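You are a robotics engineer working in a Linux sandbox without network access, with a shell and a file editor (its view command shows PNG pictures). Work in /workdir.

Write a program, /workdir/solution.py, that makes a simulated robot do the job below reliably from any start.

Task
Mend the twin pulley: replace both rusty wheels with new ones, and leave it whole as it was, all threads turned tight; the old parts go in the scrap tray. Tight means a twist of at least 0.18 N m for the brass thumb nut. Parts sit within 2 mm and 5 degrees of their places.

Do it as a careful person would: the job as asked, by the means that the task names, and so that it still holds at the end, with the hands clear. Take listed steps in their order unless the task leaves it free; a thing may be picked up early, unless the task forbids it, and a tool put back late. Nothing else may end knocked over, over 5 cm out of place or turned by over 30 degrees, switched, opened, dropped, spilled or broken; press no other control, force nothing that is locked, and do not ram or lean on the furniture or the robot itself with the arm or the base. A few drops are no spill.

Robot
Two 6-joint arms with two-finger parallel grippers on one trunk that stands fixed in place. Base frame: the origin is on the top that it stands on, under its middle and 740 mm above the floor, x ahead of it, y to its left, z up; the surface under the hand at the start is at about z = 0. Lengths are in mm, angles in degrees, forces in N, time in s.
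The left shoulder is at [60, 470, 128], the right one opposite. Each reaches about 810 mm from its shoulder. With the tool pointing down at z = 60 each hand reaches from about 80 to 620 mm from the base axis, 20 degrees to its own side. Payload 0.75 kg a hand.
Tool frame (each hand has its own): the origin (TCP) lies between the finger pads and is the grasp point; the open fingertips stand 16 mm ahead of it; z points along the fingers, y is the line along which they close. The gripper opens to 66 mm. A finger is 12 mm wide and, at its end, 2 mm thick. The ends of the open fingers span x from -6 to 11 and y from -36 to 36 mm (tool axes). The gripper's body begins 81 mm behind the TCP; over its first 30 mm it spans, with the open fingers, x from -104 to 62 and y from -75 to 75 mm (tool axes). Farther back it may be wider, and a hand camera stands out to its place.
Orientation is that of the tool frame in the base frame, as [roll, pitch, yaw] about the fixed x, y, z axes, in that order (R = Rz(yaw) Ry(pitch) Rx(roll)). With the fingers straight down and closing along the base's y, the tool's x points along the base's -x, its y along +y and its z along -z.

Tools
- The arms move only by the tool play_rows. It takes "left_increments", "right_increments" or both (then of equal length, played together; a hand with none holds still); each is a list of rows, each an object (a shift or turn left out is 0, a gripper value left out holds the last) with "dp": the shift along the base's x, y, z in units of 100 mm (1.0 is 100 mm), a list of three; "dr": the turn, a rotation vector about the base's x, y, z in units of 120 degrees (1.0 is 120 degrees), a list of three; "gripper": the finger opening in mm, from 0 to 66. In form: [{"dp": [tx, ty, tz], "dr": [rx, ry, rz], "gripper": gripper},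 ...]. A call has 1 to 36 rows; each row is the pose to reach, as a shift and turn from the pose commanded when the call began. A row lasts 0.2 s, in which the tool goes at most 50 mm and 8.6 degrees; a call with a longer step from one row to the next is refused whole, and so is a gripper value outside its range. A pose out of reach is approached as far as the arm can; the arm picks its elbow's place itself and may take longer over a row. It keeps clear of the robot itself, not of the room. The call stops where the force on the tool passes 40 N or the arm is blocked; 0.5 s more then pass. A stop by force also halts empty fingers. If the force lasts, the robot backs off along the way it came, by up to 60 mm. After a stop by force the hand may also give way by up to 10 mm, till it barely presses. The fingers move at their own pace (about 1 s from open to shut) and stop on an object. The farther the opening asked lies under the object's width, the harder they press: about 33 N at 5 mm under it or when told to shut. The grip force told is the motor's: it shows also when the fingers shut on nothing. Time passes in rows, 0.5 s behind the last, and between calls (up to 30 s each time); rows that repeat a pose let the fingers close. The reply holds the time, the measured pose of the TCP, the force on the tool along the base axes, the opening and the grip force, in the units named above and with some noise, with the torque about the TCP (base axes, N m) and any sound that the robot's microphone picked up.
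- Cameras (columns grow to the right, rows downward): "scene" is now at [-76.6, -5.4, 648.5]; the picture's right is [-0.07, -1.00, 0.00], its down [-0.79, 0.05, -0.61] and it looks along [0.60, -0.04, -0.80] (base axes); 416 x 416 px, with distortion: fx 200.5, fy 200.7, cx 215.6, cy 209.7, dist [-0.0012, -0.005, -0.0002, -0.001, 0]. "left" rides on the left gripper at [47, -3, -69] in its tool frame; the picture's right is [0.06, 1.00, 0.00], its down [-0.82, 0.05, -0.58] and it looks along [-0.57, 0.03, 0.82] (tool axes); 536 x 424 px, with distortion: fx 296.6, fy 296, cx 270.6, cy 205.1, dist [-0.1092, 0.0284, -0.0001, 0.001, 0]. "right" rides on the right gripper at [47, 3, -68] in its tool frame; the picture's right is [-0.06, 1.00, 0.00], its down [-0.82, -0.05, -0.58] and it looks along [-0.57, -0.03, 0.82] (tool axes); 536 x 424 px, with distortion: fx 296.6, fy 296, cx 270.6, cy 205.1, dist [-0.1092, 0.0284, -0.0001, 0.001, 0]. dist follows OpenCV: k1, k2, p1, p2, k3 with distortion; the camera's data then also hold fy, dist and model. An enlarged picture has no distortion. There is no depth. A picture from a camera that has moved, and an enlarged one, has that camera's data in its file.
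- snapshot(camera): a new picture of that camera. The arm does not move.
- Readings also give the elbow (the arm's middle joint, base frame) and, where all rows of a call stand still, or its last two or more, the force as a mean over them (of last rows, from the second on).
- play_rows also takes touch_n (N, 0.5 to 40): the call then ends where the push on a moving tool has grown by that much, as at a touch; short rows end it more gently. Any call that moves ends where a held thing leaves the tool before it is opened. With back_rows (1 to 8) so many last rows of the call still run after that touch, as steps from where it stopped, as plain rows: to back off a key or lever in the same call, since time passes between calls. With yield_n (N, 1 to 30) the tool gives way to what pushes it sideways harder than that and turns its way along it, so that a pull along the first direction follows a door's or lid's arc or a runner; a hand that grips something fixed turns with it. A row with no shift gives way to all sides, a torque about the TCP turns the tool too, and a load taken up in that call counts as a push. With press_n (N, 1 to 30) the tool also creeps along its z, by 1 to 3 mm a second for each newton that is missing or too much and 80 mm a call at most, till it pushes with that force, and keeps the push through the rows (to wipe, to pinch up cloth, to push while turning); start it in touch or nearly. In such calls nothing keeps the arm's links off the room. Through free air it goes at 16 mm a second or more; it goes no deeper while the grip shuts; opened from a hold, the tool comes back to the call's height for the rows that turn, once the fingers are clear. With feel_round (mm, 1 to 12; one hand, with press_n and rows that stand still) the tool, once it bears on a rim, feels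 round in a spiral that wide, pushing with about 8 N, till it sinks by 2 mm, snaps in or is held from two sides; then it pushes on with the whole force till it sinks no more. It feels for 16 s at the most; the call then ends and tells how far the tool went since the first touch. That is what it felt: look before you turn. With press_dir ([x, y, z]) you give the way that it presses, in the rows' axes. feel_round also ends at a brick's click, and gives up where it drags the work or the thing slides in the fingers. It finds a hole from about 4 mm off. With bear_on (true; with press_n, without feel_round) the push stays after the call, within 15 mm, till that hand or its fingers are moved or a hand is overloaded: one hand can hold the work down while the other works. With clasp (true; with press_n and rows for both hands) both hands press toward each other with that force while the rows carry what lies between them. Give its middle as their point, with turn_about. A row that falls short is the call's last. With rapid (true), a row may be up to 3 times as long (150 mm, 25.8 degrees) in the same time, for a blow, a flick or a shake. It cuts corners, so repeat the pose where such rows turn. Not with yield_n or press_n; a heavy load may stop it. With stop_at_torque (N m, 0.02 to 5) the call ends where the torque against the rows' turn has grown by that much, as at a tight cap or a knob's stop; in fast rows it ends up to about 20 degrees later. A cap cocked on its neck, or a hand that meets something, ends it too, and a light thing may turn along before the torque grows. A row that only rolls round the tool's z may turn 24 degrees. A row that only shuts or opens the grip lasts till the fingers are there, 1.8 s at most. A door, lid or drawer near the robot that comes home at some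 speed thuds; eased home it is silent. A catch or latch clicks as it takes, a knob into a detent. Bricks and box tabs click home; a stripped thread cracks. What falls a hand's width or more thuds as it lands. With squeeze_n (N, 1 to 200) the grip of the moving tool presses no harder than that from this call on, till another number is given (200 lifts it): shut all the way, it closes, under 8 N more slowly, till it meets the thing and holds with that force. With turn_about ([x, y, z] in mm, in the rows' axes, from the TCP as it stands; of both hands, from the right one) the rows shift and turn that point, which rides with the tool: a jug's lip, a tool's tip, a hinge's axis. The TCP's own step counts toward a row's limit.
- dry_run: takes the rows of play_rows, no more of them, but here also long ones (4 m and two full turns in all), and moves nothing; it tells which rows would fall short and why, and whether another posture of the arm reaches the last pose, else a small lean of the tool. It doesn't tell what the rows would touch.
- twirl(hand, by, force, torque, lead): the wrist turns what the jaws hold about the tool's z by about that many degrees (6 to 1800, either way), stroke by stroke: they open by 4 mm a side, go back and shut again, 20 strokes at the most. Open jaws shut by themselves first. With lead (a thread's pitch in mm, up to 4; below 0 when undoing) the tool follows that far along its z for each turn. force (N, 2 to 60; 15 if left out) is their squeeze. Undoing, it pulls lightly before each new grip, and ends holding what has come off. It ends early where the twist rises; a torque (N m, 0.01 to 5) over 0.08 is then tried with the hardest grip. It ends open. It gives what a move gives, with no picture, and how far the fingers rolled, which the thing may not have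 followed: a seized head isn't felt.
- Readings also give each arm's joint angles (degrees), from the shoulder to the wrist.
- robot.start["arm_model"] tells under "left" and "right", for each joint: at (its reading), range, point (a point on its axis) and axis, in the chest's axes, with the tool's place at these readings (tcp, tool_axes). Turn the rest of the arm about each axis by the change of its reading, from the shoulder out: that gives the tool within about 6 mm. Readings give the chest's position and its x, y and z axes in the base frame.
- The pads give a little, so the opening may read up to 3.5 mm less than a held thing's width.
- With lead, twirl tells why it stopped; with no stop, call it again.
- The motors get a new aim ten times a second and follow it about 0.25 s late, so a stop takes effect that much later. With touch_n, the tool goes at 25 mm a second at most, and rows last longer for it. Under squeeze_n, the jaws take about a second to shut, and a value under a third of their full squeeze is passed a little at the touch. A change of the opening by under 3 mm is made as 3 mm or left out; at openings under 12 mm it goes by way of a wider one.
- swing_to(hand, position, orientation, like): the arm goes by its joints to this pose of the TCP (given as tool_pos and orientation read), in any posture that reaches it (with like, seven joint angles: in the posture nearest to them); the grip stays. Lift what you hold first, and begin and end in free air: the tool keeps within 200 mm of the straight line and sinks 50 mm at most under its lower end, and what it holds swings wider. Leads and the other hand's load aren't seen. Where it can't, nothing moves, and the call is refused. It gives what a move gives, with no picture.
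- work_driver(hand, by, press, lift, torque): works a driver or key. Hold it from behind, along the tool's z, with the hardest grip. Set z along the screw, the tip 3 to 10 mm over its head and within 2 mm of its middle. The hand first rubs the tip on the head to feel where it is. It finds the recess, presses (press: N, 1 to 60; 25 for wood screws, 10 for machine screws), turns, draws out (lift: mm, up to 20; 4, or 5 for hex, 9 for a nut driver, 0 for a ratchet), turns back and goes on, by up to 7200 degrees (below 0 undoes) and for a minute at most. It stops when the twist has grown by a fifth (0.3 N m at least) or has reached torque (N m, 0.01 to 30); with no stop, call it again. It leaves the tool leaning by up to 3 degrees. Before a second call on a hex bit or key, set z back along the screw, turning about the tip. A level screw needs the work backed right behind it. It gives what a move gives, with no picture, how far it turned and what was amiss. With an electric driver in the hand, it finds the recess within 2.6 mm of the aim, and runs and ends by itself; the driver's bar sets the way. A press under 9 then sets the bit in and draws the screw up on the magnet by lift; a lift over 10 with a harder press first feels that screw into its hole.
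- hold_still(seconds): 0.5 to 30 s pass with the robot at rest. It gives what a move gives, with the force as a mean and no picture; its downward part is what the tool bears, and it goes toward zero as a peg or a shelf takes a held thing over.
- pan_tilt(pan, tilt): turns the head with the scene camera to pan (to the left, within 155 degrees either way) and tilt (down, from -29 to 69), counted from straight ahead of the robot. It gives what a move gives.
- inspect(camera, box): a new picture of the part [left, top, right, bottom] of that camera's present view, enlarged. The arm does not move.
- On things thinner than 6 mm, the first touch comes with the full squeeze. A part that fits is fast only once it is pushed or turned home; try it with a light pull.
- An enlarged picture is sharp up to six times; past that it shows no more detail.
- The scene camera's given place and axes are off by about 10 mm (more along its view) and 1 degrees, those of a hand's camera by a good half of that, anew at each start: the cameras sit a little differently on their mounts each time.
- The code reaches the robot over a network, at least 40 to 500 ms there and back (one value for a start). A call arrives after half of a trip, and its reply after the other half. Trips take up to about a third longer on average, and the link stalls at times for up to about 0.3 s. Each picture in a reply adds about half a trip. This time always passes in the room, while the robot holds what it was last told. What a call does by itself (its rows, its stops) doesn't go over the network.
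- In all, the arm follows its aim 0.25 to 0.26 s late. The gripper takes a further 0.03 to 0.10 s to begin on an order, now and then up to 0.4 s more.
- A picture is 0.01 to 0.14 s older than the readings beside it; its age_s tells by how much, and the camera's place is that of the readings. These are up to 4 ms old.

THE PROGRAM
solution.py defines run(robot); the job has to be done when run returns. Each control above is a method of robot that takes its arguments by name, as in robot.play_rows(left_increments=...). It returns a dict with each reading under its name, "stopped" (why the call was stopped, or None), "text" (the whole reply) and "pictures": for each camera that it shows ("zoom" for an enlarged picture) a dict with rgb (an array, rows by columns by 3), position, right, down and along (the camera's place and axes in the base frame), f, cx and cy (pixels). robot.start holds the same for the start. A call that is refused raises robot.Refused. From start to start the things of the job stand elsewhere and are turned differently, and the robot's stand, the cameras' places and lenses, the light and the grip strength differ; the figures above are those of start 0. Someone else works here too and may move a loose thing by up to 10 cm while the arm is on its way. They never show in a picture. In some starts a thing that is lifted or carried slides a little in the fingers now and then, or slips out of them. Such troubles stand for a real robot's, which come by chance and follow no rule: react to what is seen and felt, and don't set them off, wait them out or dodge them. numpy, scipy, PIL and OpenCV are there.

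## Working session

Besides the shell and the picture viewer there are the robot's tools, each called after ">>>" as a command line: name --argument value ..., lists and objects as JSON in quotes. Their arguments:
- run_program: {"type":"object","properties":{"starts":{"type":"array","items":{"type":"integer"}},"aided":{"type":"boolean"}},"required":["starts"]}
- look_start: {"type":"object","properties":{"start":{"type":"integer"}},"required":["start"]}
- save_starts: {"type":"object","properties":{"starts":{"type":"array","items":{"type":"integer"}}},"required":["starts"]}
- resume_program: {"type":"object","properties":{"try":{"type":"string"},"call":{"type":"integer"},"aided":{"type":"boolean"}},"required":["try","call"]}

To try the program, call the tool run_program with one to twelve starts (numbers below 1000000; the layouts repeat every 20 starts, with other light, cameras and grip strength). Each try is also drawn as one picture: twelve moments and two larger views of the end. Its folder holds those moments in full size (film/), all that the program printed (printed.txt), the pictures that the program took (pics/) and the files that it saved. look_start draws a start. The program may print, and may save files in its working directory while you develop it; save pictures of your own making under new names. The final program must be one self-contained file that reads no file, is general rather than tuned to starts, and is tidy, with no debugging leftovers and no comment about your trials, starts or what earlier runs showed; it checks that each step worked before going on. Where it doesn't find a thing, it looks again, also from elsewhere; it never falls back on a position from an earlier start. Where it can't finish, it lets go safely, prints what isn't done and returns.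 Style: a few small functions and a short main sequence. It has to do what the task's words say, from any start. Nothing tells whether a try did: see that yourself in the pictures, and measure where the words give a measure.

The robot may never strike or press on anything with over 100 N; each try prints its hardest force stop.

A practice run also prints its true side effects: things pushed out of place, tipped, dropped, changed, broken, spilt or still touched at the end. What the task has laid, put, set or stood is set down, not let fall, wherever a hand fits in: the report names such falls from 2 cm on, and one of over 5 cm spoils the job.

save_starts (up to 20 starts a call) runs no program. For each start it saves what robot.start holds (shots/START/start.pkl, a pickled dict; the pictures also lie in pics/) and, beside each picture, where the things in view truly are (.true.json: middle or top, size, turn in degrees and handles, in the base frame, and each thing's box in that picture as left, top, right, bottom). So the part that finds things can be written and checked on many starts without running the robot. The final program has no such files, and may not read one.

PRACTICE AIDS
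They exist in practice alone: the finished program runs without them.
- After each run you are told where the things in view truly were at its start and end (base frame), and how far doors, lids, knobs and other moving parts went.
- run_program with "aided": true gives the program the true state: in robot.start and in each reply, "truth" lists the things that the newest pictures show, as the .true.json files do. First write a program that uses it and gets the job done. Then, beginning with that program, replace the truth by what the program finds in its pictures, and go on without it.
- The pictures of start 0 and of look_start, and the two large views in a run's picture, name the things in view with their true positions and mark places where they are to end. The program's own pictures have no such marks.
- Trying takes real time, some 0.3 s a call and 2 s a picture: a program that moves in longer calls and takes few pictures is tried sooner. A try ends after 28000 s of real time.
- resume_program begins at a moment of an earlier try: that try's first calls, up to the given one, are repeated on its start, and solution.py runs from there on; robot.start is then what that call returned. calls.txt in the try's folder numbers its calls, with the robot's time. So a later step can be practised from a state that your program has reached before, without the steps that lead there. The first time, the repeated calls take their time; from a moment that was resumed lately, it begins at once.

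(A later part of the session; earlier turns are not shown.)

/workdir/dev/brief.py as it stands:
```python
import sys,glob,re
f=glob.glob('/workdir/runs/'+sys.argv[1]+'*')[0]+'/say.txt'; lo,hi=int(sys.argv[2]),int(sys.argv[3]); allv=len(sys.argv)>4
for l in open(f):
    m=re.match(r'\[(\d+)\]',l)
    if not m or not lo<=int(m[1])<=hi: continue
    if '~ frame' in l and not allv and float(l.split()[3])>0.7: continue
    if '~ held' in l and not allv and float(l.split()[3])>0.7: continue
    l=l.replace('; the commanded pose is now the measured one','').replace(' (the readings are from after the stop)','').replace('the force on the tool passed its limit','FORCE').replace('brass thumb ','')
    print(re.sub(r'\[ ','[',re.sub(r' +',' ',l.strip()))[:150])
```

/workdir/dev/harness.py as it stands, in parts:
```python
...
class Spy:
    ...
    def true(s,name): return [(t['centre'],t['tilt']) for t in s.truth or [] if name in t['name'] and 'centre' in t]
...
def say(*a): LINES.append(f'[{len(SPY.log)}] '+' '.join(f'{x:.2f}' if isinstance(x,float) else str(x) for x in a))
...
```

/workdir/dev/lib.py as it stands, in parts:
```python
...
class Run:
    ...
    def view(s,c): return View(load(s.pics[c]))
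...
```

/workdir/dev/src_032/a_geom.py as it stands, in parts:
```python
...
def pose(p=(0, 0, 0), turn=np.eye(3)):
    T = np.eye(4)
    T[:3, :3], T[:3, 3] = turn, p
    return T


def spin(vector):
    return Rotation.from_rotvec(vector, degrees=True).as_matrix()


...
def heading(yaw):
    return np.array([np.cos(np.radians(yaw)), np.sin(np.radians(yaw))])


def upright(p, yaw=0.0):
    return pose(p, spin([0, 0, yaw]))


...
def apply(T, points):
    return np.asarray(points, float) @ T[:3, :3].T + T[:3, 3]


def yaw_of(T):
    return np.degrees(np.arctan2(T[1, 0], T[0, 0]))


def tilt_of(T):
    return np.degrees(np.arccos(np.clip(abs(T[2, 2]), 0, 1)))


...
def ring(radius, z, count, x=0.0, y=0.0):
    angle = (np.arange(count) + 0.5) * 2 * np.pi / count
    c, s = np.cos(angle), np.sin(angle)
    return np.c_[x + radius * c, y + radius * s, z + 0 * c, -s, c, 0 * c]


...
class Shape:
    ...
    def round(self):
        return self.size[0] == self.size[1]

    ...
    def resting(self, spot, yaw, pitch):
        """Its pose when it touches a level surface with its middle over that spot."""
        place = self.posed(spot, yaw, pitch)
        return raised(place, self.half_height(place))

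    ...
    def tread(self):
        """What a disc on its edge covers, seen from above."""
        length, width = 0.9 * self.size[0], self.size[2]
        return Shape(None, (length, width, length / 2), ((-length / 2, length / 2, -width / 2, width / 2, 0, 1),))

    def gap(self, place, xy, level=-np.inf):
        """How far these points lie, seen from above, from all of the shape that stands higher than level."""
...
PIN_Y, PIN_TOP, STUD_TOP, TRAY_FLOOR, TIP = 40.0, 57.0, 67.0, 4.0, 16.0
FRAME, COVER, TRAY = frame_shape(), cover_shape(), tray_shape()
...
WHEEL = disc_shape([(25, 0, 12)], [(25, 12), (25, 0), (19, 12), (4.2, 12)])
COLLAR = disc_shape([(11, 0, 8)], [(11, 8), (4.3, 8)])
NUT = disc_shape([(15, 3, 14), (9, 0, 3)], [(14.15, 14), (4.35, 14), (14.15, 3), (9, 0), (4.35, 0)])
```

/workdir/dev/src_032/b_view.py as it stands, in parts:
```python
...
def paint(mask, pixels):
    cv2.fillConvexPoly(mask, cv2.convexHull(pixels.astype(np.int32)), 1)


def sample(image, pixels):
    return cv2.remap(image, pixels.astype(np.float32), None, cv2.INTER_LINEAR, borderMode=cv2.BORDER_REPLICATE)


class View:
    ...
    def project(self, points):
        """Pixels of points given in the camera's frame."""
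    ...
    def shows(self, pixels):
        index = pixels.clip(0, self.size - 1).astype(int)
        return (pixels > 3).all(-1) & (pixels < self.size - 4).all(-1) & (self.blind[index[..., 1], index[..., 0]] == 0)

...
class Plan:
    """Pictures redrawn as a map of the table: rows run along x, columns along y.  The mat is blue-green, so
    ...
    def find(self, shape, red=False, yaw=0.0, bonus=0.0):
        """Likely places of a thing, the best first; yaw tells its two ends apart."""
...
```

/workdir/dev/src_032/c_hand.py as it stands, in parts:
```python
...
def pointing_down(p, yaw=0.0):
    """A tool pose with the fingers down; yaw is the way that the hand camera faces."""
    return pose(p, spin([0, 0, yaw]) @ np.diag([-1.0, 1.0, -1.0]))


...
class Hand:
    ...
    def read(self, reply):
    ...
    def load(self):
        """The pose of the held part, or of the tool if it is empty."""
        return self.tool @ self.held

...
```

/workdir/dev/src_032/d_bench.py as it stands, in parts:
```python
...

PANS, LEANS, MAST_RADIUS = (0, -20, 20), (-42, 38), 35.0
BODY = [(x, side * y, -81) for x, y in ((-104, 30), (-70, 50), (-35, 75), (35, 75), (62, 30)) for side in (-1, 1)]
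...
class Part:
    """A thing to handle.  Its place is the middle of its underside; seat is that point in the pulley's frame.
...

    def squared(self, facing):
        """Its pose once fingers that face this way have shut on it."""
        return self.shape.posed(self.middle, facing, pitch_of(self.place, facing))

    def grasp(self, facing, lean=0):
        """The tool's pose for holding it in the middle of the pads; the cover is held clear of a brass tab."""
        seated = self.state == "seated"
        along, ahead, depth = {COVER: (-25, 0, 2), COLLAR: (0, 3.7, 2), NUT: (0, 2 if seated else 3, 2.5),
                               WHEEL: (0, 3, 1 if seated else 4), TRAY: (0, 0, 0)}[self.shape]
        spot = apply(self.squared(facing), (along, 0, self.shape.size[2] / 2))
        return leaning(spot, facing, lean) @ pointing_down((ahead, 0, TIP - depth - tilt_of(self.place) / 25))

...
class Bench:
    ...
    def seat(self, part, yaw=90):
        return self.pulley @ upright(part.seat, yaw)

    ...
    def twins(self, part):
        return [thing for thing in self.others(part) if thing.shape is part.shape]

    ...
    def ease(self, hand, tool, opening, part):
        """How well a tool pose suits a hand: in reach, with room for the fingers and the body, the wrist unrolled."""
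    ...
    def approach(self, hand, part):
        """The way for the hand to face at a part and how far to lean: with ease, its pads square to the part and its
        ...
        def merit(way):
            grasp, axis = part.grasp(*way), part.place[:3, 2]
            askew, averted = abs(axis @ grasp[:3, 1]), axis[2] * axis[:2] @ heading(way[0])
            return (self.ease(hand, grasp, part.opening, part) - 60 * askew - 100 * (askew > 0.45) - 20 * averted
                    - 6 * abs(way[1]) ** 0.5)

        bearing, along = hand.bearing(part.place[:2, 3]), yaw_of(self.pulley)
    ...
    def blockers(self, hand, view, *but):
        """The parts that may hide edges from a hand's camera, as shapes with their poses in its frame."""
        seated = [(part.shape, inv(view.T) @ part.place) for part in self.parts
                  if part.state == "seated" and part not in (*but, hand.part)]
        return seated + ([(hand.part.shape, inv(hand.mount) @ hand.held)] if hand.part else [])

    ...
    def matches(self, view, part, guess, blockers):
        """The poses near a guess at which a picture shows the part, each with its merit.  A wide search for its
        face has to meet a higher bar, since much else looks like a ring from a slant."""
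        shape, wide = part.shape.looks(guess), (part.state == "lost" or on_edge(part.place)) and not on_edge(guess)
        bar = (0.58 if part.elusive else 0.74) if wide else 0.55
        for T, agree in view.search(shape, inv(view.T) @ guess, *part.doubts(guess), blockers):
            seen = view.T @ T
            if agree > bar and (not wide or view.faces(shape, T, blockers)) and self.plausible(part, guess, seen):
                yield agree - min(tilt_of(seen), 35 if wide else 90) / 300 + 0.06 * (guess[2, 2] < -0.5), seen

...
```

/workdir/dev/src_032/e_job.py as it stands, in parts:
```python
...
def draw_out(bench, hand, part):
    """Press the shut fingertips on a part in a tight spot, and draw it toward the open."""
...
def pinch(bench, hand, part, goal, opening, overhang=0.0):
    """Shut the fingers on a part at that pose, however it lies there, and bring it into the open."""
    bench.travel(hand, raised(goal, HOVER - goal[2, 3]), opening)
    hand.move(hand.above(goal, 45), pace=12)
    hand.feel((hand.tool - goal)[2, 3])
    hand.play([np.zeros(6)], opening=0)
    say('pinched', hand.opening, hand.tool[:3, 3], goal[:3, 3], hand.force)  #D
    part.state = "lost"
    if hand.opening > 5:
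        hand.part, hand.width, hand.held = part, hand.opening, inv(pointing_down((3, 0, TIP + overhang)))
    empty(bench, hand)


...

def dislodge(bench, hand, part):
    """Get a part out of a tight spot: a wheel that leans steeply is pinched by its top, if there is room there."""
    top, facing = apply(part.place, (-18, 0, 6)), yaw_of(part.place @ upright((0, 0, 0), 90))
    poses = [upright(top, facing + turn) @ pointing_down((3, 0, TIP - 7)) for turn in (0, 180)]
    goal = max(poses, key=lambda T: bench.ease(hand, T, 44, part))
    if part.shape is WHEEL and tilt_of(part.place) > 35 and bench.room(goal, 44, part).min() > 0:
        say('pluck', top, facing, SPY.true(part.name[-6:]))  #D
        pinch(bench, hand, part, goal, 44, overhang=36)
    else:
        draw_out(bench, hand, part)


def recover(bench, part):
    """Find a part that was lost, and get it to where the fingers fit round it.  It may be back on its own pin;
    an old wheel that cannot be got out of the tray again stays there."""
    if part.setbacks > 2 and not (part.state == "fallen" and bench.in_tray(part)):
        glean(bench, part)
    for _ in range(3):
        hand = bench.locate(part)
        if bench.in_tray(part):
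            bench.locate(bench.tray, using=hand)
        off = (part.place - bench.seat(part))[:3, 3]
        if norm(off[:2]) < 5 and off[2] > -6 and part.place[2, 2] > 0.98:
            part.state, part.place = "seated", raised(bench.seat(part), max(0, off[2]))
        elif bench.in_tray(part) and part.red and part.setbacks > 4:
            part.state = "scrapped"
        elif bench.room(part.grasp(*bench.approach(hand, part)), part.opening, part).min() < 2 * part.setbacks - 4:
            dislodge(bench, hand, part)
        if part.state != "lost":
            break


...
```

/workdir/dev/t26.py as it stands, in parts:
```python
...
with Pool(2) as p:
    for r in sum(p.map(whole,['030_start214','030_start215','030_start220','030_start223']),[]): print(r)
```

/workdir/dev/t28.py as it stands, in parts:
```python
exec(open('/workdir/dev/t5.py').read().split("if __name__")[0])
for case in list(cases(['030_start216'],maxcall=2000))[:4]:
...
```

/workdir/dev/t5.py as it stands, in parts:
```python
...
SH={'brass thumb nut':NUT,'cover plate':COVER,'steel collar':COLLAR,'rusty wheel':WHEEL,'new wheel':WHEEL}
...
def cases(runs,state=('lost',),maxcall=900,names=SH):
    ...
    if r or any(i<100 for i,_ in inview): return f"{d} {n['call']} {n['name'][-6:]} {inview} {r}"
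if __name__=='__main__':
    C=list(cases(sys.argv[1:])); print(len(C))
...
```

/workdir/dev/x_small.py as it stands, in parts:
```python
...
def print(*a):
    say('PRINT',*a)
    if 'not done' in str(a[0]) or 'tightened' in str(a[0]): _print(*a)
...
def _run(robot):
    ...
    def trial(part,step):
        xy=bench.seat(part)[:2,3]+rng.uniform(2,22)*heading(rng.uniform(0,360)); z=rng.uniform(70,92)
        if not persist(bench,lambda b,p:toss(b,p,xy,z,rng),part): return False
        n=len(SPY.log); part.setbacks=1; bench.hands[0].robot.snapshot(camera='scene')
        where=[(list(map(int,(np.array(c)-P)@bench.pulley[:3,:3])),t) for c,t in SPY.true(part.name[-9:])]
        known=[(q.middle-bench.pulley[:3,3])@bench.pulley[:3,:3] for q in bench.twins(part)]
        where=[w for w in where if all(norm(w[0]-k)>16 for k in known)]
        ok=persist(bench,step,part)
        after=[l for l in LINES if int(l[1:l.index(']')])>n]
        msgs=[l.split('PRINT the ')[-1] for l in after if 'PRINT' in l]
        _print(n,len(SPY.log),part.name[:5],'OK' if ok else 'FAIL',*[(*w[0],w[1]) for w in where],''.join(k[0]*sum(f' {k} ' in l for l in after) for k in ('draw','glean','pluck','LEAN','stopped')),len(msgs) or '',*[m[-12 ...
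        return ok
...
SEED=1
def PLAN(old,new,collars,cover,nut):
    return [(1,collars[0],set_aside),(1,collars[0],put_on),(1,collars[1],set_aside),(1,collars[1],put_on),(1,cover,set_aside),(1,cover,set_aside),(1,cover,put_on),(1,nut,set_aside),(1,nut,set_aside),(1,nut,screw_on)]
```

```bash
cd /workdir; for a in "240 327 660" "243 342 560" "238 550 760" "242 329 600" "239 360 630"; do set -- $a; echo == $1; python3 dev/brief.py 033_start$1 $2 $3 | grep -E 'take|PRINT|glean|pinched|draw |seen|stopped' | sed -E 's/\[\(.*//; s/the steel collar//' | cut -c1-75 | head -32 | paste -sd'|' | cut -c1-1500; done
```

```text
== 240
[361] PRINT  is nowhere to be seen|[363] seen [282.5 -99.4 55.2] 15.63 |[369] seen [277.7 -83.3 47.1] 8.87 |[401] PRINT  is nowhere to be seen|[445] PRINT  is nowhere to be seen|[489] PRINT  is nowhere to be seen|[499] seen [316.2 34.1 10.9] 90.25 |[502] seen [315.3 39.3 10.5] 89.70 |[508] draw [0. 1.] [312.8 39. 40. ] [315.4 35.3 37.5] [-1.2 2.1 1.1]|[518] seen [320.6 0.6 42.3] 7.55 |[522] seen [299.7 2. 46.3] 13.92 |[554] PRINT  is nowhere to be seen|[594] seen [223.8 -142.2 10.8] 89.31 |[596] seen [249.5 -135.2 12. ] 89.47 |[605] draw [-1. 0.] [242.9 -135.4 29.7] [245.5 -134.9 39.1] [0. 0. 0.7]|[617] seen [162.1 -191.8 11.3] 90.09 |[649] seen [272.1 32.8 11.9] 90.41 |[652] PRINT  is nowhere to be seen
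== 243
[372] seen [203.2 -188.9 11.1] 89.90 |[374] seen [195.4 -163.8 11.4] 89.78 |[376] seen [195.3 -146.4 12.8] 89.12 |[379] PRINT  is no longer under the hand|[384] seen [241. -107.8 39.3] 2.19 |[388] seen [177.3 -193.5 11.3] 90.02 |[394] seen [269.2 -244.3 11.4] 90.06 |[396] seen [270.1 -269.7 2.5] 0.71 |[405] draw [0. 1.] [267.7 -267.2 29.6] [270.1 -269.7 26.5] [-1. -0.9 5.6]|[415] seen [272.7 -250.8 5.7] 8.21 |[417] seen [271.2 -249.4 0.1] 9.29 |[424] draw [0. 1.] [268.4 -247.2 29.7] [270.9 -250. 25.8] [-0.8 -0.8 0.9]|[432] seen [269.5 -236.7 -1.1] 4.90 |[434] seen [272.5 -242.8 3.6] 2.25 |[436] seen [272.3 -243.6 5. ] 0.17 |[439] seen [273.8 -237.7 -4.9] 2.42 |[448] take steel collar 0.00 [3.4 -2.3 34.3] [-0.5 1.9 4.9]|[449] PRINT the right hand missed |[458] glean [267. -222.] right 90.00 [0. 0. -1.] 98.68 |[473] pinched 0.00 [267.4 -216.1 18.6] [267. -219. 2.] [-0.6 0.1 0.4]|[476] seen [207.9 -189.5 1.9] 8.80 |[480] seen [277.4 -251.2 -11.8] 8.56 |[482] seen [264.9 -251.5 -2.6] 3.54 |[488] draw [-0.3 1. ] [264.1 -246.1 29.5] [265.1 -251.4 21.4] [-0.9 -0.6 4.|[498] seen [277.4 -252.9 -9.5] 5.31 |[500] seen [263.1 -244.5 3.3] 4.21 |[508] draw [-0.3 1. ] [260.4 -241.4 29.4] [263. -244.7 27.2] [-1.6 -1.9 3.9|[516] seen [267.8 -230.9 -9.2] 9.73 |[518] seen [262.3 -232.1 0.2] 8.64 |[520] seen [262. -233.6 4.7] 4.31 |[523] seen [263.5 -232.3 4.9] 0.91 |[535] take steel collar 0.00 [2.7 -1. 24.9] [-0.2 0.3 0.5]
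== 238
[602] PRINT the cover plate is nowhere to be seen|[604] seen [271. 33.1 30.5] 6.72 |[606] seen [277.6 28.7 29.2] 5.43 |[610] draw [-1. 0.] [267.3 21.7 79.4] [277.7 29.1 59.3] [-5.8 4.9 12.2]|[619] seen [257. 47.1 35.6] 8.20 |[625] seen [234.3 26.4 36.2] 29.58 |[642] seen [-141. -131.2 3.5] 18.80 |[644] seen [-128.5 -124.9 19. ] 17.95 |[653] draw [1. 0.] [-122.7 -132.7 37.5] [-129.7 -124.9 48.4] [1.2 0.1 0.7]|[663] seen [-118. -173.9 3.3] 8.34 |[667] seen [-109.3 -191.5 6.6] 28.22 |[677] seen [-117.7 -105.2 12.5] 15.96 |[689] seen [-147.3 -145.9 -5.5] 16.12 |[693] seen [-124.9 -226.7 -9.7] 7.46 |[705] seen [-116. -97.3 4.8] 23.15 |[709] seen [-123.4 -233.3 -4.5] 11.37 |[729] seen [309.2 69.9 22.2] 8.89 |[731] seen [308.7 31.3 31.9] 4.59 |[735] draw [1. 0.] [305.1 31.7 73.7] [308.4 31.1 55.9] [-0.8 2.6 8.5]|[745] seen [287.9 25.3 67.5] 45.86 |[747] seen [287.3 26. 66.6] 55.40 |[750] seen [286.9 24.2 64.3] 54.70 |[759] take cover plate 8.00 [-29.9 -11.4 10.9] [2.3 1.3 -0.8]|[760] PRINT the left hand missed the cover plate
== 242
[363] PRINT  is nowhere to be seen|[368] seen [245.6 -103.2 28.6] 6.44 |[403] PRINT  is nowhere to be seen|[417] seen [272.9 -101.1 61.8] 26.04 |[445] seen [244.4 -102.5 27.4] 2.04 |[452] PRINT  is nowhere to be seen|[497] PRINT  is nowhere to be seen|[542] PRINT  is nowhere to be seen|[552] seen [272. -121.1 64.6] 25.69 |[586] seen [246.7 -33.3 56.5] 18.18 |[591] PRINT  is nowhere to be seen
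== 239
[394] PRINT  is nowhere to be seen|[430] PRINT  is nowhere to be seen|[444] seen [187.6 -92.8 32.7] 14.98 |[476] PRINT  is nowhere to be seen|[523] PRINT  is nowhere to be seen|[535] seen [236.6 -86.8 11.3] 90.27 |[539] seen [197.3 -70.4 32.3] 7.48 |[541] seen [220.2 -62.6 38.6] 10.26 |[545] seen [223.2 -58.4 33.7] 17.69 |[579] PRINT  is nowhere to be seen|[591] seen [229.2 -50.4 31.1] 12.84 |[623] seen [193.9 -106. 55.1] 16.06 |[627] PRINT  is nowhere to be seen
```

```bash
cd /workdir; cat > dev/s3.py <<'E'
import pickle,glob,os,sys,numpy as np
from collections import defaultdict
res=defaultdict(list)
for d in sorted(glob.glob('/workdir/runs/*')):
    b=os.path.basename(d)
    if b[:3]<'025' or not os.path.exists(d+'/log.pkl'): continue
    L=pickle.load(open(d+'/log.pkl','rb'))
    if 'truth' not in L['start']: continue
    P=np.array([t['centre'] for t in L['start']['truth'] if 'nut' in t['name']][0]); P[2]=0
    su=None
    for n in L['notes']:
        if n['what']=='setup': su=n
        elif n['what'].startswith('spot') and su and su['call']==n['call'] and 'tray' not in n['what']:
            pul=su['view']@su['T']; name=n['what'][5:]
            tr=[pul[:3,:3]@(np.array(t['centre'])-P)+pul[:3,3] for t in L['log'][n['call']-1][2]['truth'] if name[-9:] in t['name'] and 'centre' in t]
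            e=min([np.linalg.norm((p-n['new'][:3,3])[:2]) for p in tr]+[999])
            tilt=np.degrees(np.arccos(min(1,abs(n['new'][2,2]))))
            res[name.split()[-1],su['state'],'edge' if tilt>65 else 'face',e<22].append(n['agree'])
for k in sorted(res):
    a=np.array(res[k]); print(*k,len(a),np.percentile(a,[0,5,25,50,75,95,100]).round(2))
E
python3 dev/s3.py
```

```text
collar fallen edge False 14 [0.59 0.61 0.64 0.66 0.7  0.74 0.75]
collar fallen edge True 10 [0.57 0.65 0.77 0.85 0.93 0.97 0.98]
collar fallen face False 28 [0.57 0.61 0.76 0.86 0.9  0.98 1.  ]
collar fallen face True 124 [0.55 0.62 0.86 0.9  0.97 1.   1.  ]
collar loose face False 8 [0.83 0.83 0.88 0.95 1.   1.   1.  ]
collar loose face True 321 [0.65 0.75 0.84 0.9  1.   1.   1.  ]
collar lost edge False 27 [0.56 0.57 0.57 0.61 0.66 0.79 0.83]
collar lost edge True 4 [0.57 0.6  0.74 0.83 0.89 0.96 0.98]
collar lost face False 20 [0.59 0.6  0.62 0.7  0.86 0.94 1.  ]
collar lost face True 55 [0.6  0.65 0.8  0.91 1.   1.   1.  ]
nut fallen edge True 78 [0.57 0.63 0.7  0.88 0.93 0.98 1.  ]
nut fallen face False 7 [0.88 0.89 0.9  0.92 0.94 1.   1.03]
nut fallen face True 160 [0.55 0.66 0.83 0.92 0.96 1.   1.04]
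nut loose face False 16 [0.79 0.8  0.85 0.93 0.98 0.99 0.99]
nut loose face True 231 [0.62 0.76 0.86 0.92 0.97 1.   1.02]
nut lost edge True 7 [0.57 0.58 0.64 0.77 0.8  0.8  0.8 ]
nut lost face False 2 [0.58 0.6  0.67 0.75 0.83 0.9  0.92]
nut lost face True 28 [0.66 0.74 0.8  0.86 0.92 1.   1.01]
plate fallen face False 12 [0.57 0.57 0.65 0.67 0.72 0.75 0.76]
plate fallen face True 69 [0.68 0.82 0.88 0.9  0.96 0.98 0.99]
plate loose face False 5 [0.88 0.88 0.9  0.91 0.91 0.94 0.95]
plate loose face True 155 [0.74 0.81 0.87 0.9  0.93 0.96 0.99]
plate lost face False 25 [0.58 0.59 0.59 0.61 0.66 0.75 0.78]
plate lost face True 31 [0.68 0.71 0.89 0.93 0.95 0.99 0.99]
wheel fallen edge False 5 [0.57 0.58 0.61 0.73 0.95 0.97 0.98]
wheel fallen edge True 40 [0.57 0.65 0.79 0.86 0.93 0.95 0.95]
wheel fallen face False 22 [0.86 0.87 0.88 0.9  0.93 0.94 0.95]
wheel fallen face True 490 [0.6  0.74 0.84 0.88 0.92 0.96 1.  ]
wheel loose face False 62 [0.77 0.82 0.87 0.91 0.93 0.97 0.98]
wheel loose face True 637 [0.67 0.81 0.86 0.89 0.93 0.96 0.98]
wheel lost edge False 18 [0.56 0.56 0.57 0.62 0.77 0.82 0.98]
wheel lost edge True 25 [0.55 0.56 0.75 0.82 0.94 1.05 1.18]
wheel lost face False 9 [0.64 0.66 0.87 0.9  0.94 0.98 0.99]
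wheel lost face True 162 [0.6  0.66 0.81 0.89 0.94 0.99 1.03]
```

```bash
cd /workdir; cat > dev/s4.py <<'E'
exec(open('/workdir/dev/lib.py').read())
from collections import defaultdict
from multiprocessing import Pool
def work(run):
    R=Run(run); out=[]; cnt=defaultdict(int)
    for n in R.notes:
        w=n['what']; key=None
        if w.startswith('spot') and n['agree']>0.8 and 'tray' not in w:
            key=w[5:]+(' edge' if tilt_of(n['new'])>65 else '')
            sh=globals()[n['shape']]
            if 'edge' in key:
                up=n['new'][2,:2]/norm(n['new'][2,:2]); a=np.arctan2(up[1],up[0])+np.radians(np.linspace(-50,50,21)); r=sh.size[0]/2
                P={key:np.c_[r*np.cos(a),r*np.sin(a),0*a+sh.size[2]/2]}
            elif sh is COVER: P={key:np.array([(x,10,8) for x in range(-50,50,10)])}
            else: P={key:ring(sh.size[0]*0.33,sh.size[2] if n['new'][2,2]>0 else 0,16)[:,:3]}
        elif w=='frame' and n['agree']>0.8:
            key='frame'; P={'board':np.array([(-33,y,20) for y in range(-60,61,10)]),'clamp':np.array([(-9,s*y,29.3) for y in (75,78,97,100) for s in(-1,1)]),'tab':np.array([(20,y,56.6) for y in range(-10,11,4)])}
        if not key or cnt[key]>=2: continue
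        cnt[key]+=1
        v=R.view(n['call']); L=np.log(cv2.GaussianBlur(v.rgb,(0,0),1.0)+6); a=L[...,0]-L[...,1]; b=L[...,1]-L[...,2]
        m=a<np.percentile(a,25); a0,b0=np.median(a[m]),np.median(b[m])
        for k,p in P.items():
            px=v.project(apply(n['T'],p)); ok=v.shows(px)
            if ok.sum()<3: continue
            px=px[ok][None]; A,B,G=sample(a,px)[0],sample(b,px)[0],sample(L[...,1],px)[0]
            out.append((k,np.median(A),np.median(B),np.median(A)-a0,np.median(B)-b0,np.exp(np.median(G))))
        out.append(('mat',a0,b0,0,0,np.exp(np.median(L[...,1][m]))))
    return out
runs=sorted(d for d in os.listdir('/workdir/runs') if d[:3] in('025','026','027','028','033','022'))
res=defaultdict(list)
with Pool(2) as p:
    for r in sum(p.map(work,runs),[]): res[r[0]].append(r[1:])
for k in sorted(res):
    a=np.array(res[k]); print(f'{k:22s}',len(a),*[np.percentile(a[:,i],[3,50,97]) for i in range(4)],np.percentile(a[:,4],[3,50,97]).round())
E
timeout 500 python3 dev/s4.py
```

```text
board                  116 [0.24 0.32 0.48] [0.24 0.36 0.69] [0.55 0.58 0.72] [0.16 0.23 0.54] [ 20.  73. 109.]
brass thumb nut        106 [0.23 0.32 0.39] [0.76 0.89 1.16] [0.49 0.58 0.65] [0.67 0.76 1.02] [ 36.  88. 199.]
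brass thumb nut edge   18 [0.28 0.33 0.38] [0.84 1.03 1.14] [0.53 0.59 0.63] [0.72 0.91 1.01] [28. 44. 85.]
clamp                  116 [0.01 0.06 0.13] [0.   0.05 0.15] [0.29 0.33 0.36] [-0.11 -0.07 -0.01] [ 86. 155. 187.]
cover plate            102 [0.03 0.09 0.15] [-0.01  0.07  0.15] [0.36 0.37 0.4 ] [-0.07 -0.06  0.02] [29. 59. 76.]
mat                    648 [-0.33 -0.27 -0.22] [0.05 0.13 0.18] [0. 0. 0.] [0. 0. 0.] [ 62. 107. 131.]
new wheel              94 [0.07 0.3  0.41] [0.51 0.89 1.14] [0.35 0.57 0.66] [0.39 0.74 1.01] [ 33. 129. 235.]
rusty wheel            86 [0.61 0.68 0.76] [0.5  0.6  0.67] [0.91 0.95 1.01] [0.4  0.47 0.51] [18. 32. 52.]
steel collar           115 [0.   0.09 0.18] [0.   0.11 0.27] [0.27 0.36 0.42] [-0.13 -0.04  0.12] [ 39. 107. 258.]
steel collar edge      11 [0.04 0.12 0.39] [0.06 0.21 0.67] [0.32 0.41 0.64] [-0.01  0.13  0.52] [ 38.  61. 150.]
tab                    116 [0.04 0.26 0.36] [0.37 0.69 1.05] [0.32 0.53 0.6 ] [0.25 0.56 0.9 ] [ 45. 148. 230.]
```

```bash
cd /workdir; cat > dev/t30.py <<'E'
exec(open('/workdir/dev/t5.py').read().split("if __name__")[0])
import time,copy
def solids(shape,T):
    for b in shape.boxes: yield apply(T,list(product(b[0:2],b[2:4],b[4:6]))),b[5]+T[2,3]
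    for x,y,r,z0,z1 in shape.drums: yield apply(T,np.vstack([ring(r+1,z,12,x,y)[:,:3] for z in (z0,z1)])),z1+T[2,3]
def cands(B,v,part):
    sh=part.shape; out=[]; v2=copy.copy(v); v2.blind=v.blind.copy()
    S=list(solids(FRAME,B.pulley))
    pick={COLLAR:S[2:4]+S[7:],NUT:S[4:7],WHEEL:[] if part.red else S[4:7]}[sh]
    for t in B.twins(part): pick+=list(solids(t.shape,t.place))
    for pts,_ in pick: paint(v2.blind,v.project(apply(inv(v.T),pts)))
    G=Plan.GRID
    for floor in (20,27,40):
        P=Plan([v2],level=floor+0.85*sh.size[0])
        w=P.colour[...,0]-P.colour[...,1]; w-=np.percentile(w[P.seen],25); y=P.colour[...,1]-P.colour[...,2]; y-=np.median(y[P.seen&(w<0.05)])
        L=P.red if part.red else P.filled*((0.54-w)/0.08).clip(0,1) if sh is COLLAR else P.filled*(1-P.red)*((y-0.4)/0.15).clip(0,1)
        P.filled=P.red=L
        bonus=-1.0*((B.gap(G,part,floor-2)>4)|(B.gap(G,part,floor+8)<0))
        for T in P.find(sh.tread(),True,bonus=bonus)[:2]: out.append(sh.resting((*T[:2,3],floor),yaw_of(T)+90,90))
    return out
def work(a):
    run,lo,hi,name=a; res=[]
    for case in cases([run],maxcall=hi,names=(name,)):
        d,n,v,pul,tr,B=case
        if n['call']<lo or v.T[2,3]<175 or FRAME.gap(pul,n['guess'][:2,3])>15: continue
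        on=[p for p,t in tr if 60<t<120 and FRAME.gap(pul,p[:2])<5]
        part=Part(n['name'],SH[n['name']],red='rusty' in n['name'],place=n['guess'],state='lost',setbacks=2)
        B.pulley=pul; B.parts=[Part(a,SH[a],place=p,state=s) for a,s,p in n['parts'] if not np.allclose(p,n['guess'])]+[part]
        bl=B.blockers(B.hands[0],v)+[(FRAME,inv(v.T)@pul)]
        t0=time.time(); row=[]
        for g in cands(B,v,part):
            mid=lambda T:apply(T,(0,0,part.shape.size[2]/2)); err=lambda T:min([norm(mid(T)-p) for p in on]+[99])
            f=sorted(B.matches(v,part,g,bl),key=lambda f:-f[0])[:1]
            row.append(f"{err(g):.0f}"+''.join(f">{err(T):.0f}:{m+.3:.2f}" for m,T in f))
        res.append(f"{d[-3:]} {n['call']} {len(on)} {' '.join(row)}")
    return res[:8]
A=[('033_start239',360,900,'steel collar'),('033_start240',327,900,'steel collar'),('033_start242',329,900,'steel collar'),('033_start243',342,900,'steel collar'),
('030_start214',466,900,'new wheel'),('032_start234',434,585,'rusty wheel'),('032_start235',376,506,'rusty wheel'),('032_start237',723,876,'new wheel')]
with Pool(2) as p:
    for r in p.map(work,A): print(' | '.join(r))
E
timeout 560 python3 dev/t30.py
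```

```text
239 364 1 62>64:0.66 0>0:0.83 83>89:0.68 87>89:0.70 45 60>61:0.68 | 239 390 1 32>27:0.92 3>7:0.96 38>38:0.97 55>61:0.68 50>48:0.59 65>47:0.56 | 239 392 1 32>30:0.88 39>22:0.91 40>34:0.86 99>99:0.65 44>43:0.74 50>42:0.68 | 239 394 1 49>60:0.59 60 90>89:0.64 85>89:0.61 60>61:0.59 36>29:0.57 | 239 396 1 4>3:0.82 97>95:0.64 8>9:0.98 99 95 26>33:0.88 | 239 428 1 0>33:0.60 99>99:0.85 79>74:0.68 47>45:0.75 50>52:0.66 70>52:0.65 | 239 519 0 99 99>99:0.71 99 99>99:0.72 99>99:0.62 99 | 239 545 1 32>27:0.96 3>11:0.77 37>31:0.91 50>49:0.61 48>42:0.81 57>53:0.66
240 331 1 48>45:0.74 1>16:0.96 38>50:0.61 48>50:0.66 26>38:0.82 22>38:0.82 | 240 357 1 75>75:0.90 79>79:0.93 81>82:0.94 99>99:0.64 96>92:0.70 90 | 240 359 1 4>13:0.95 35 76>76:0.89 99>99:0.73 85>79:0.84 28>29:0.73 | 240 361 1 4>6:0.80 65>64:0.82 28>29:0.64 40 38>38:0.59 22>25:0.67 | 240 459 1 35 82>66:1.00 79>77:0.91 99 28>31:0.86 91>88:0.73 | 240 550 1 75>75:1.00 83 84>84:0.97 90>80:0.77 99>99:0.88 99
242 332 1 66>65:0.87 49>44:0.68 63>67:0.91 99>99:0.68 52>57:0.61 99>99:0.57 | 242 360 1 66>70:1.00 99 66>67:0.93 24 61>58:0.71 55>63:0.69 | 242 363 1 69>64:0.83 42>10:0.90 75>77:0.89 99>99:0.59 91>78:0.77 91>86:0.66 | 242 591 1 85>97:0.61 99>99:0.78 91>95:0.59 99>99:0.72 94>99:0.57 91>95:0.57
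243 346 1 90>88:0.71 82>85:0.68 50 32>28:0.68 5>4:0.93 2>4:0.96 | 243 372 1 73>85:0.86 99>99:0.61 63>67:0.79 96>98:0.82 67>66:0.77 68>66:0.75 | 243 394 0 99>99:0.81 99>99:0.64 99>99:0.57 99>99:0.66 99 99
214 470 1 8>6:0.77 27 5>4:0.84 21 | 214 489 1 8>4:0.91 39 9>4:0.93 35 | 214 491 1 6>3:0.87 46>39:0.64 8>1:0.97 39>37:0.61 | 214 494 1 14>17:0.90 99 19>22:0.83 99>99:0.64 57>69:0.76 | 214 521 1 99 99>99:0.64 99 86>89:0.57 | 214 533 1 7>6:0.84 50>66:0.68 10>3:0.84 35>18:0.66 61>61:0.71 | 214 599 1 8>5:0.91 5>4:0.82 12>11:0.82 2>3:0.86
234 438 1 8>11:0.71 10>11:0.68 4 6 | 234 464 1 13>15:0.68 36>43:0.89 29>32:0.59 5>9:0.73 55>58:0.81 60 | 234 466 1 11>7:0.64 9>8:0.62 14>7:0.60 99>99:0.58 | 234 469 1 8>8:0.61 8>18:0.57 7>5:0.57 9>12:0.64 | 234 520 1 10>11:0.70 11>21:0.68 14>3:0.70 11>22:0.63
235 380 1 8>4:0.98 10>4:0.91 7>1:0.93 9>2:0.95 | 235 406 1 18>2:0.83 10>9:0.90 17>48:0.79 41>50:0.79 52>52:0.75 57 | 235 409 1 7>4:0.81 9>10:0.71 7>5:0.86 13>9:0.93 | 235 411 1 8>10:0.77 7>23:0.61 10>4:0.89 7>5:0.71 | 235 451 1 6>10:0.82 16>31:0.59 8>4:0.77 17>26:0.56 29>26:0.64 21>24:0.64
237 728 1 7>3:0.75 53 8>6:0.89 32 | 237 757 1 23>3:0.93 5>7:0.78 17>4:0.90 97 99 | 237 759 1 7>4:0.89 77 8>3:0.82 11>2:0.88 90 84 | 237 762 1 9>10:0.73 62 11>10:0.68 49>44:0.70
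```

```bash
cd /workdir; python3 - <<'E'
def rep(a,b):
    global s
    assert s.count(a)==1,a
    s=s.replace(a,b)
p='src/d_bench.py'; s=open(p).read()
rep('''        bar = (0.58 if part.elusive else 0.74) if wide else 0.55
''','''        bar = 0.74 if wide and not part.elusive else 0.66 if shape is COVER else 0.58 if wide else 0.55
''')
rep('''    def squared(self, facing):''','''    def askew(self, facing):
        """How far it has to turn for fingers that face this way to shut squarely on it: the angle's sine."""
        return abs(self.place[:2, 2] @ heading(facing + 90))

    def squared(self, facing):''')
rep('''            grasp, axis = part.grasp(*way), part.place[:3, 2]
            askew, averted = abs(axis @ grasp[:3, 1]), axis[2] * axis[:2] @ heading(way[0])
            return (self.ease(hand, grasp, part.opening, part) - 60 * askew - 100 * (askew > 0.45) - 20 * averted
                    - 6 * abs(way[1]) ** 0.5)
''','''            askew, averted = part.askew(way[0]), part.place[2, 2] * part.place[:2, 2] @ heading(way[0])
            awkward = 60 * askew + 100 * (askew > TOO_ASKEW) + 20 * averted + 6 * abs(way[1]) ** 0.5
            return self.ease(hand, part.grasp(*way), part.opening, part) - awkward
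''')
rep("PANS, LEANS, MAST_RADIUS = (0, -20, 20), (-42, 38), 35.0","PANS, LEANS, MAST_RADIUS, TOO_ASKEW = (0, -20, 20), (-42, 38), 35.0, 0.5")
open(p,'w').write(s)

p='src/e_job.py'; s=open(p).read()
rep('''    """Shut the fingers on a part at that pose, however it lies there, and bring it into the open."""
''','''    """Shut the fingers on a part at that pose, however it lies there, and bring it into the open.  One that hangs
    far out of them is set down at a slant, so that it comes to lie on its face."""
''')
rep('''        hand.part, hand.width, hand.held = part, hand.opening, inv(pointing_down((3, 0, TIP + overhang)))
''','''        slant = pose(turn=spin([min(25, 1.3 * overhang), 0, 0]))
        hand.part, hand.width, hand.held = part, hand.opening, inv(slant @ pointing_down((3, 0, TIP + overhang)))
''')
i=s.index('def dislodge'); j=s.index('def recover')
s=s[:i]+'''def dislodge(bench, hand, part):
    """Get a part out of a tight spot: one that leans steeply is pinched by its top, if there is room there."""
    x, y, z = part.place[:3, 2]
    overhang, facing = part.shape.size[1] - 13, np.degrees(np.arctan2(x, -y))
    top = part.middle + np.array([-x * z, -y * z, 1 - z * z]) * overhang / 2 / max(0.1, np.hypot(x, y))
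    poses = [upright(top, facing + turn) @ pointing_down((3, 0, TIP - 7)) for turn in (0, 180)]
    goal = max(poses, key=lambda T: bench.ease(hand, T, 44, part))
    if tilt_of(part.place) > 30 and bench.room(goal, 44, part).min() > 0:
        say('pluck', top, facing, SPY.true(part.name[-6:]))  #D
        pinch(bench, hand, part, goal, 44, overhang)
    else:
        draw_out(bench, hand, part)


'''+s[j:]
rep('''        off = (part.place - bench.seat(part))[:3, 3]
        if norm(off[:2]) < 5''','''        off, (facing, lean) = (part.place - bench.seat(part))[:3, 3], bench.approach(hand, part)
        room = bench.room(part.grasp(facing, lean), part.opening, part).min()
        if norm(off[:2]) < 5''')
rep('''        elif bench.room(part.grasp(*bench.approach(hand, part)), part.opening, part).min() < 2 * part.setbacks - 4:
''','''        elif room < 2 * part.setbacks - 4 or part.askew(facing) > TOO_ASKEW:
''')
open(p,'w').write(s)

s=open('dev/x_small.py').read()
i=s.index('def PLAN')
s=s[:i]+'''def PLAN(old,new,collars,cover,nut):
    return [(0,collars[0],put_on),(0,collars[1],put_on)]+[(1,cover,set_aside)]*5+[(1,cover,put_on)]+[(1,nut,set_aside)]*3+[(1,nut,screw_on)]
'''
s=s.replace("rng.uniform(2,22)*heading(rng.uniform(0,360)); z=rng.uniform(70,92)","rng.uniform(2,16)*heading(rng.uniform(0,360)); z=rng.uniform(69,90)")
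open('dev/x_cover.py','w').write(s)
E
./build.sh dev/x_cover.py; awk 'length>120' src/*.py | grep -v '#D'; sed -n '/^def set_down/,/^def park/p' src/e_job.py | head -5
```

```text
1619 solution.py
def set_down(hand, spot, facing, leeway=9.0):
    """Set the held part down on a level surface, as nearly face up as the hand can lean; tells whether it touched
    within leeway of that spot.  A part that is left leaning tips onto its face or its edge."""
    part, pitch = hand.part, hand.pitch
    pitch -= np.clip(pitch, -LEANS[1], -LEANS[0]) * (abs(pitch) < 160)
```

```bash
cd /workdir; python3 - <<'E'
def rep(a,b):
    global s
    assert a in s,a
    s=s.replace(a,b)
p='src/d_bench.py'; s=open(p).read()
rep("TOO_ASKEW = (0, -20, 20), (-42, 38), 35.0, 0.5","STEEP = (0, -20, 20), (-42, 38), 35.0, 34.0")
rep('''to shut squarely on it: the angle's sine."""
        return abs(self.place[:2, 2] @ heading(facing + 90))''','''to shut squarely on it."""
        return np.degrees(np.arcsin(min(1, abs(self.place[:2, 2] @ heading(facing + 90)))))''')
rep("60 * askew + 100 * (askew > TOO_ASKEW)","askew + 100 * (askew > STEEP)")
open(p,'w').write(s)
p='src/e_job.py'; s=open(p).read()
rep("TOO_ASKEW","STEEP"); rep("tilt_of(part.place) > 30 and","tilt_of(part.place) > STEEP and")
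open(p,'w').write(s)
E
./build.sh dev/x_cover.py; awk 'length>120' src/*.py | grep -v '#D'
```

```text
1619 solution.py
```

>>> run_program --starts '[244,245,246,247,248,249]' --aided true

```text
start 244: the program ran to its end; ended at 1080 s after 728 calls; force stops 0; side effects: none; picture: runs/034_start244/film.png
truly, at the start (base frame, mm): new wheel middle [405.0, -347.0, 6.0], turned -100.0 degrees; new wheel middle [141.0, -304.0, 6.0], turned 153.0 degrees; pulley cover plate middle [340.0, -30.0, 53.0], turned -90.0 degrees; brass thumb nut middle [340.0, -30.0, 64.0], turned -90.0 degrees; rusty wheel middle [340.0, 10.0, 34.0], turned -90.0 degrees; rusty wheel middle [340.0, -70.0, 34.0], turned -90.0 degrees; scrap tray top [330.0, 280.0, 4.0], turned -90.0 degrees; leaflet middle [592.0, -55.0, 133.0], turned -107.0 degrees; scrap tray middle [330.0, 280.0, 14.0], turned -90.0 degrees
truly, at the end (base frame, mm): new wheel middle [405.0, -347.0, 6.0], turned -100.0 degrees; steel collar middle [340.0, 10.0, 44.0], turned -75.0 degrees; new wheel middle [141.0, -304.0, 6.0], turned 153.0 degrees; steel collar middle [340.0, -70.0, 44.0], turned -87.0 degrees; pulley cover plate middle [305.0, -292.0, 17.0], turned 133.0 degrees; brass thumb nut middle [247.0, -132.0, 7.0], turned -170.0 degrees; rusty wheel middle [340.0, 10.0, 34.0], turned -90.0 degrees; rusty wheel middle [340.0, -70.0, 34.0], turned -86.0 degrees; scrap tray top [330.0, 280.0, 4.0], turned -90.0 degrees; scrap tray middle [330.0, 280.0, 14.0], turned -90.0 degrees
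370 727 cover FAIL (45, -21, 33, 36) ggggs 7 e right hand

start 245: the program ran to its end; ended at 2432 s after 1451 calls; force stops 0; side effects: none; picture: runs/034_start245/film.png
truly, at the start (base frame, mm): new wheel middle [189.0, -32.0, 6.0], turned 54.0 degrees; new wheel middle [295.0, -272.0, 6.0], turned -42.0 degrees; pulley cover plate middle [290.0, 20.0, 53.0], turned -90.0 degrees; brass thumb nut middle [290.0, 20.0, 64.0], turned -90.0 degrees; rusty wheel middle [290.0, 60.0, 34.0], turned -90.0 degrees; rusty wheel middle [290.0, -20.0, 34.0], turned -90.0 degrees; scrap tray top [280.0, 330.0, 4.0], turned -90.0 degrees; leaflet middle [541.0, 55.0, 133.0], turned -83.0 degrees; scrap tray middle [280.0, 330.0, 14.0], turned -90.0 degrees
truly, at the end (base frame, mm): new wheel middle [184.0, -34.0, 6.0], turned 56.0 degrees; new wheel middle [295.0, -272.0, 6.0], turned -42.0 degrees; pulley cover plate middle [290.0, 20.0, 53.0], turned -90.0 degrees; brass thumb nut middle [290.0, 20.0, 63.0], turned 72.0 degrees; rusty wheel middle [290.0, 60.0, 34.0], turned -91.0 degrees; rusty wheel middle [290.0, -20.0, 34.0], turned -90.0 degrees; scrap tray top [280.0, 330.0, 4.0], turned -90.0 degrees; scrap tray middle [280.0, 330.0, 14.0], turned -90.0 degrees
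293 332 cover OK (71, 0, 3, 0)  
350 710 cover OK (6, 0, 63, 67) dggp 3 e to be seen
727 766 cover OK (-92, 20, 10, 7)  
784 823 cover OK (-86, 22, 10, 7)  
841 882 cover OK (111, -41, 3, 0) L 
898 956 cover OK (-63, 20, 3, 180) d 
977 1086 brass OK (-6, 3, 68, 46)  1 e to be seen
1110 1155 brass OK (10, -6, 67, 40)  
1175 1212 brass OK (7, 11, 66, 36)  
the brass thumb nut is tightened with 0.38 N m
1231 1449 brass OK (11, 9, 65, 17)  1 ith 0.38 N m

start 246: the program ran to its end; ended at 1181 s after 778 calls; force stops 1, the hardest at 48 N; side effects: none; picture: runs/034_start246/film.png
truly, at the start (base frame, mm): new wheel middle [363.0, -149.0, 6.0], turned -42.0 degrees; new wheel middle [154.0, 27.0, 6.0], turned 163.0 degrees; pulley cover plate middle [340.0, 70.0, 53.0], turned -90.0 degrees; brass thumb nut middle [340.0, 70.0, 64.0], turned -90.0 degrees; rusty wheel middle [340.0, 110.0, 34.0], turned -90.0 degrees; rusty wheel middle [340.0, 30.0, 34.0], turned -90.0 degrees; scrap tray top [330.0, 380.0, 4.0], turned -90.0 degrees; leaflet middle [535.0, -43.0, 133.0], turned -89.0 degrees; scrap tray middle [330.0, 380.0, 14.0], turned -90.0 degrees
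truly, at the end (base frame, mm): new wheel middle [363.0, -149.0, 6.0], turned -42.0 degrees; steel collar middle [340.0, 110.0, 44.0], turned -86.0 degrees; new wheel middle [154.0, 27.0, 6.0], turned 163.0 degrees; steel collar middle [340.0, 30.0, 44.0], turned -103.0 degrees; pulley cover plate middle [354.0, 72.0, 62.0], turned -88.0 degrees; brass thumb nut middle [245.0, 134.0, 7.0], turned -179.0 degrees; rusty wheel middle [340.0, 110.0, 34.0], turned -87.0 degrees; rusty wheel middle [340.0, 30.0, 34.0], turned -90.0 degrees; scrap tray top [330.0, 380.0, 4.0], turned -90.0 degrees; scrap tray middle [330.0, 380.0, 14.0], turned -90.0 degrees
294 442 cover OK (8, 2, 67, 29) ddd 1  cover plate
459 777 cover FAIL (3, -1, 67, 152) gss 7  cover plate

start 247: the program ran to its end; ended at 2306 s after 1691 calls; force stops 0; side effects: none; picture: runs/034_start247/film.png
truly, at the start (base frame, mm): new wheel middle [260.0, -345.0, 6.0], turned 161.0 degrees; new wheel middle [252.0, -155.0, 6.0], turned -140.0 degrees; pulley cover plate middle [290.0, 20.0, 53.0], turned -90.0 degrees; brass thumb nut middle [290.0, 20.0, 64.0], turned -90.0 degrees; rusty wheel middle [290.0, 60.0, 34.0], turned -90.0 degrees; rusty wheel middle [290.0, -20.0, 34.0], turned -90.0 degrees; scrap tray top [280.0, 330.0, 4.0], turned -90.0 degrees; leaflet middle [484.0, 54.0, 133.0], turned -90.0 degrees; scrap tray middle [280.0, 330.0, 14.0], turned -90.0 degrees
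truly, at the end (base frame, mm): new wheel middle [260.0, -345.0, 6.0], turned 161.0 degrees; new wheel middle [252.0, -155.0, 6.0], turned -140.0 degrees; pulley cover plate middle [290.0, 20.0, 53.0], turned -90.0 degrees; brass thumb nut middle [290.0, 20.0, 63.0], turned -114.0 degrees; rusty wheel middle [290.0, 60.0, 34.0], turned -91.0 degrees; rusty wheel middle [290.0, -20.0, 34.0], turned -87.0 degrees; scrap tray top [280.0, 330.0, 4.0], turned -90.0 degrees; scrap tray middle [280.0, 330.0, 14.0], turned -90.0 degrees
280 318 cover OK (-99, 21, 4, 0)  
335 373 cover OK (-77, -6, 4, 180)  
390 429 cover OK (-94, -1, 4, 180)  
447 485 cover OK (-73, -8, 4, 180)  
502 691 cover OK (81, -3, 4, 0) dddd 1 e to be seen
710 859 cover OK (-61, 32, 4, 0) dddddd 1  cover plate
880 1055 brass OK (17, -11, 71, 95) dddd 1 e to be seen
1074 1114 brass OK (-149, 9, 7, 180)  
1209 1248 brass OK (82, 5, 7, 180) L 
the brass thumb nut is tightened with 0.37 N m
1416 1689 brass OK (83, -34, 7, 180) LL 1 ith 0.37 N m

start 248: the program ran to its end; ended at 2027 s after 1518 calls; force stops 0; side effects: none; picture: runs/034_start248/film.png
truly, at the start (base frame, mm): new wheel middle [127.0, -79.0, 6.0], turned -118.0 degrees; new wheel middle [205.0, -298.0, 6.0], turned -138.0 degrees; pulley cover plate middle [240.0, -80.0, 53.0], turned -90.0 degrees; brass thumb nut middle [240.0, -80.0, 64.0], turned -90.0 degrees; rusty wheel middle [240.0, -40.0, 34.0], turned -90.0 degrees; rusty wheel middle [240.0, -120.0, 34.0], turned -90.0 degrees; scrap tray top [230.0, 230.0, 4.0], turned -90.0 degrees; leaflet middle [531.0, -79.0, 133.0], turned -102.0 degrees; scrap tray middle [230.0, 230.0, 14.0], turned -90.0 degrees
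truly, at the end (base frame, mm): new wheel middle [108.0, -82.0, 6.0], turned -137.0 degrees; new wheel middle [205.0, -298.0, 6.0], turned -138.0 degrees; pulley cover plate middle [240.0, -80.0, 53.0], turned -90.0 degrees; brass thumb nut middle [240.0, -80.0, 63.0], turned 94.0 degrees; rusty wheel middle [240.0, -40.0, 34.0], turned -91.0 degrees; rusty wheel middle [240.0, -120.0, 34.0], turned -89.0 degrees; scrap tray top [230.0, 230.0, 4.0], turned -90.0 degrees; scrap tray middle [230.0, 230.0, 14.0], turned -90.0 degrees
282 507 cover OK (-77, 14, 9, 24) ddddddgs 3  cover plate
523 564 cover OK (-93, -15, 3, 180)  
582 641 cover OK (88, 4, 3, 0) s 1 e right hand
659 766 cover OK (75, 10, 3, 180) ddds 1 e right hand
783 871 cover OK (-73, 20, 3, 180) ddd 
912 972 cover OK (95, 7, 3, 0) s 1 e right hand
993 1033 brass OK (-5, 14, 65, 17)  
1052 1092 brass OK (124, 5, 6, 0)  
1111 1284 brass OK (1, 17, 71, 90) gg 3 der the hand
the brass thumb nut is tightened with 0.36 N m
1310 1516 brass OK (-91, 0, 6, 0)  1 ith 0.36 N m

start 249: the program ran to its end; ended at 1743 s after 1354 calls; force stops 0; side effects: none; picture: runs/034_start249/film.png
truly, at the start (base frame, mm): new wheel middle [328.0, -219.0, 6.0], turned 74.0 degrees; new wheel middle [260.0, -307.0, 6.0], turned 51.0 degrees; pulley cover plate middle [340.0, -30.0, 53.0], turned -90.0 degrees; brass thumb nut middle [340.0, -30.0, 64.0], turned -90.0 degrees; rusty wheel middle [340.0, 10.0, 34.0], turned -90.0 degrees; rusty wheel middle [340.0, -70.0, 34.0], turned -90.0 degrees; scrap tray top [330.0, 280.0, 4.0], turned -90.0 degrees; leaflet middle [601.0, -37.0, 133.0], turned -100.0 degrees; scrap tray middle [330.0, 280.0, 14.0], turned -90.0 degrees
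truly, at the end (base frame, mm): new wheel middle [328.0, -219.0, 6.0], turned 74.0 degrees; new wheel middle [260.0, -307.0, 6.0], turned 51.0 degrees; pulley cover plate middle [340.0, -30.0, 53.0], turned -90.0 degrees; brass thumb nut middle [340.0, -30.0, 63.0], turned 15.0 degrees; rusty wheel middle [340.0, 10.0, 34.0], turned -90.0 degrees; rusty wheel middle [340.0, -70.0, 34.0], turned -88.0 degrees; scrap tray top [330.0, 280.0, 4.0], turned -90.0 degrees; scrap tray middle [330.0, 280.0, 14.0], turned -90.0 degrees
295 332 cover OK (76, -2, 4, 0)  
348 384 cover OK (-103, -15, 4, 0)  
424 462 cover OK (-82, -14, 4, 0)  
478 517 cover OK (-95, 22, 4, 0)  
535 575 cover OK (-142, 1, 4, 180)  
592 661 cover OK (-63, 2, 4, 180) d 
683 744 brass OK (-6, -6, 69, 46)  
769 827 brass OK (76, -19, 7, 0) s 1 e right hand
847 908 brass OK (-3, -15, 66, 17) s 1 e right hand
the brass thumb nut is tightened with 0.37 N m
1079 1352 brass OK (5, 10, 69, 43) s 2 e to be seen
```

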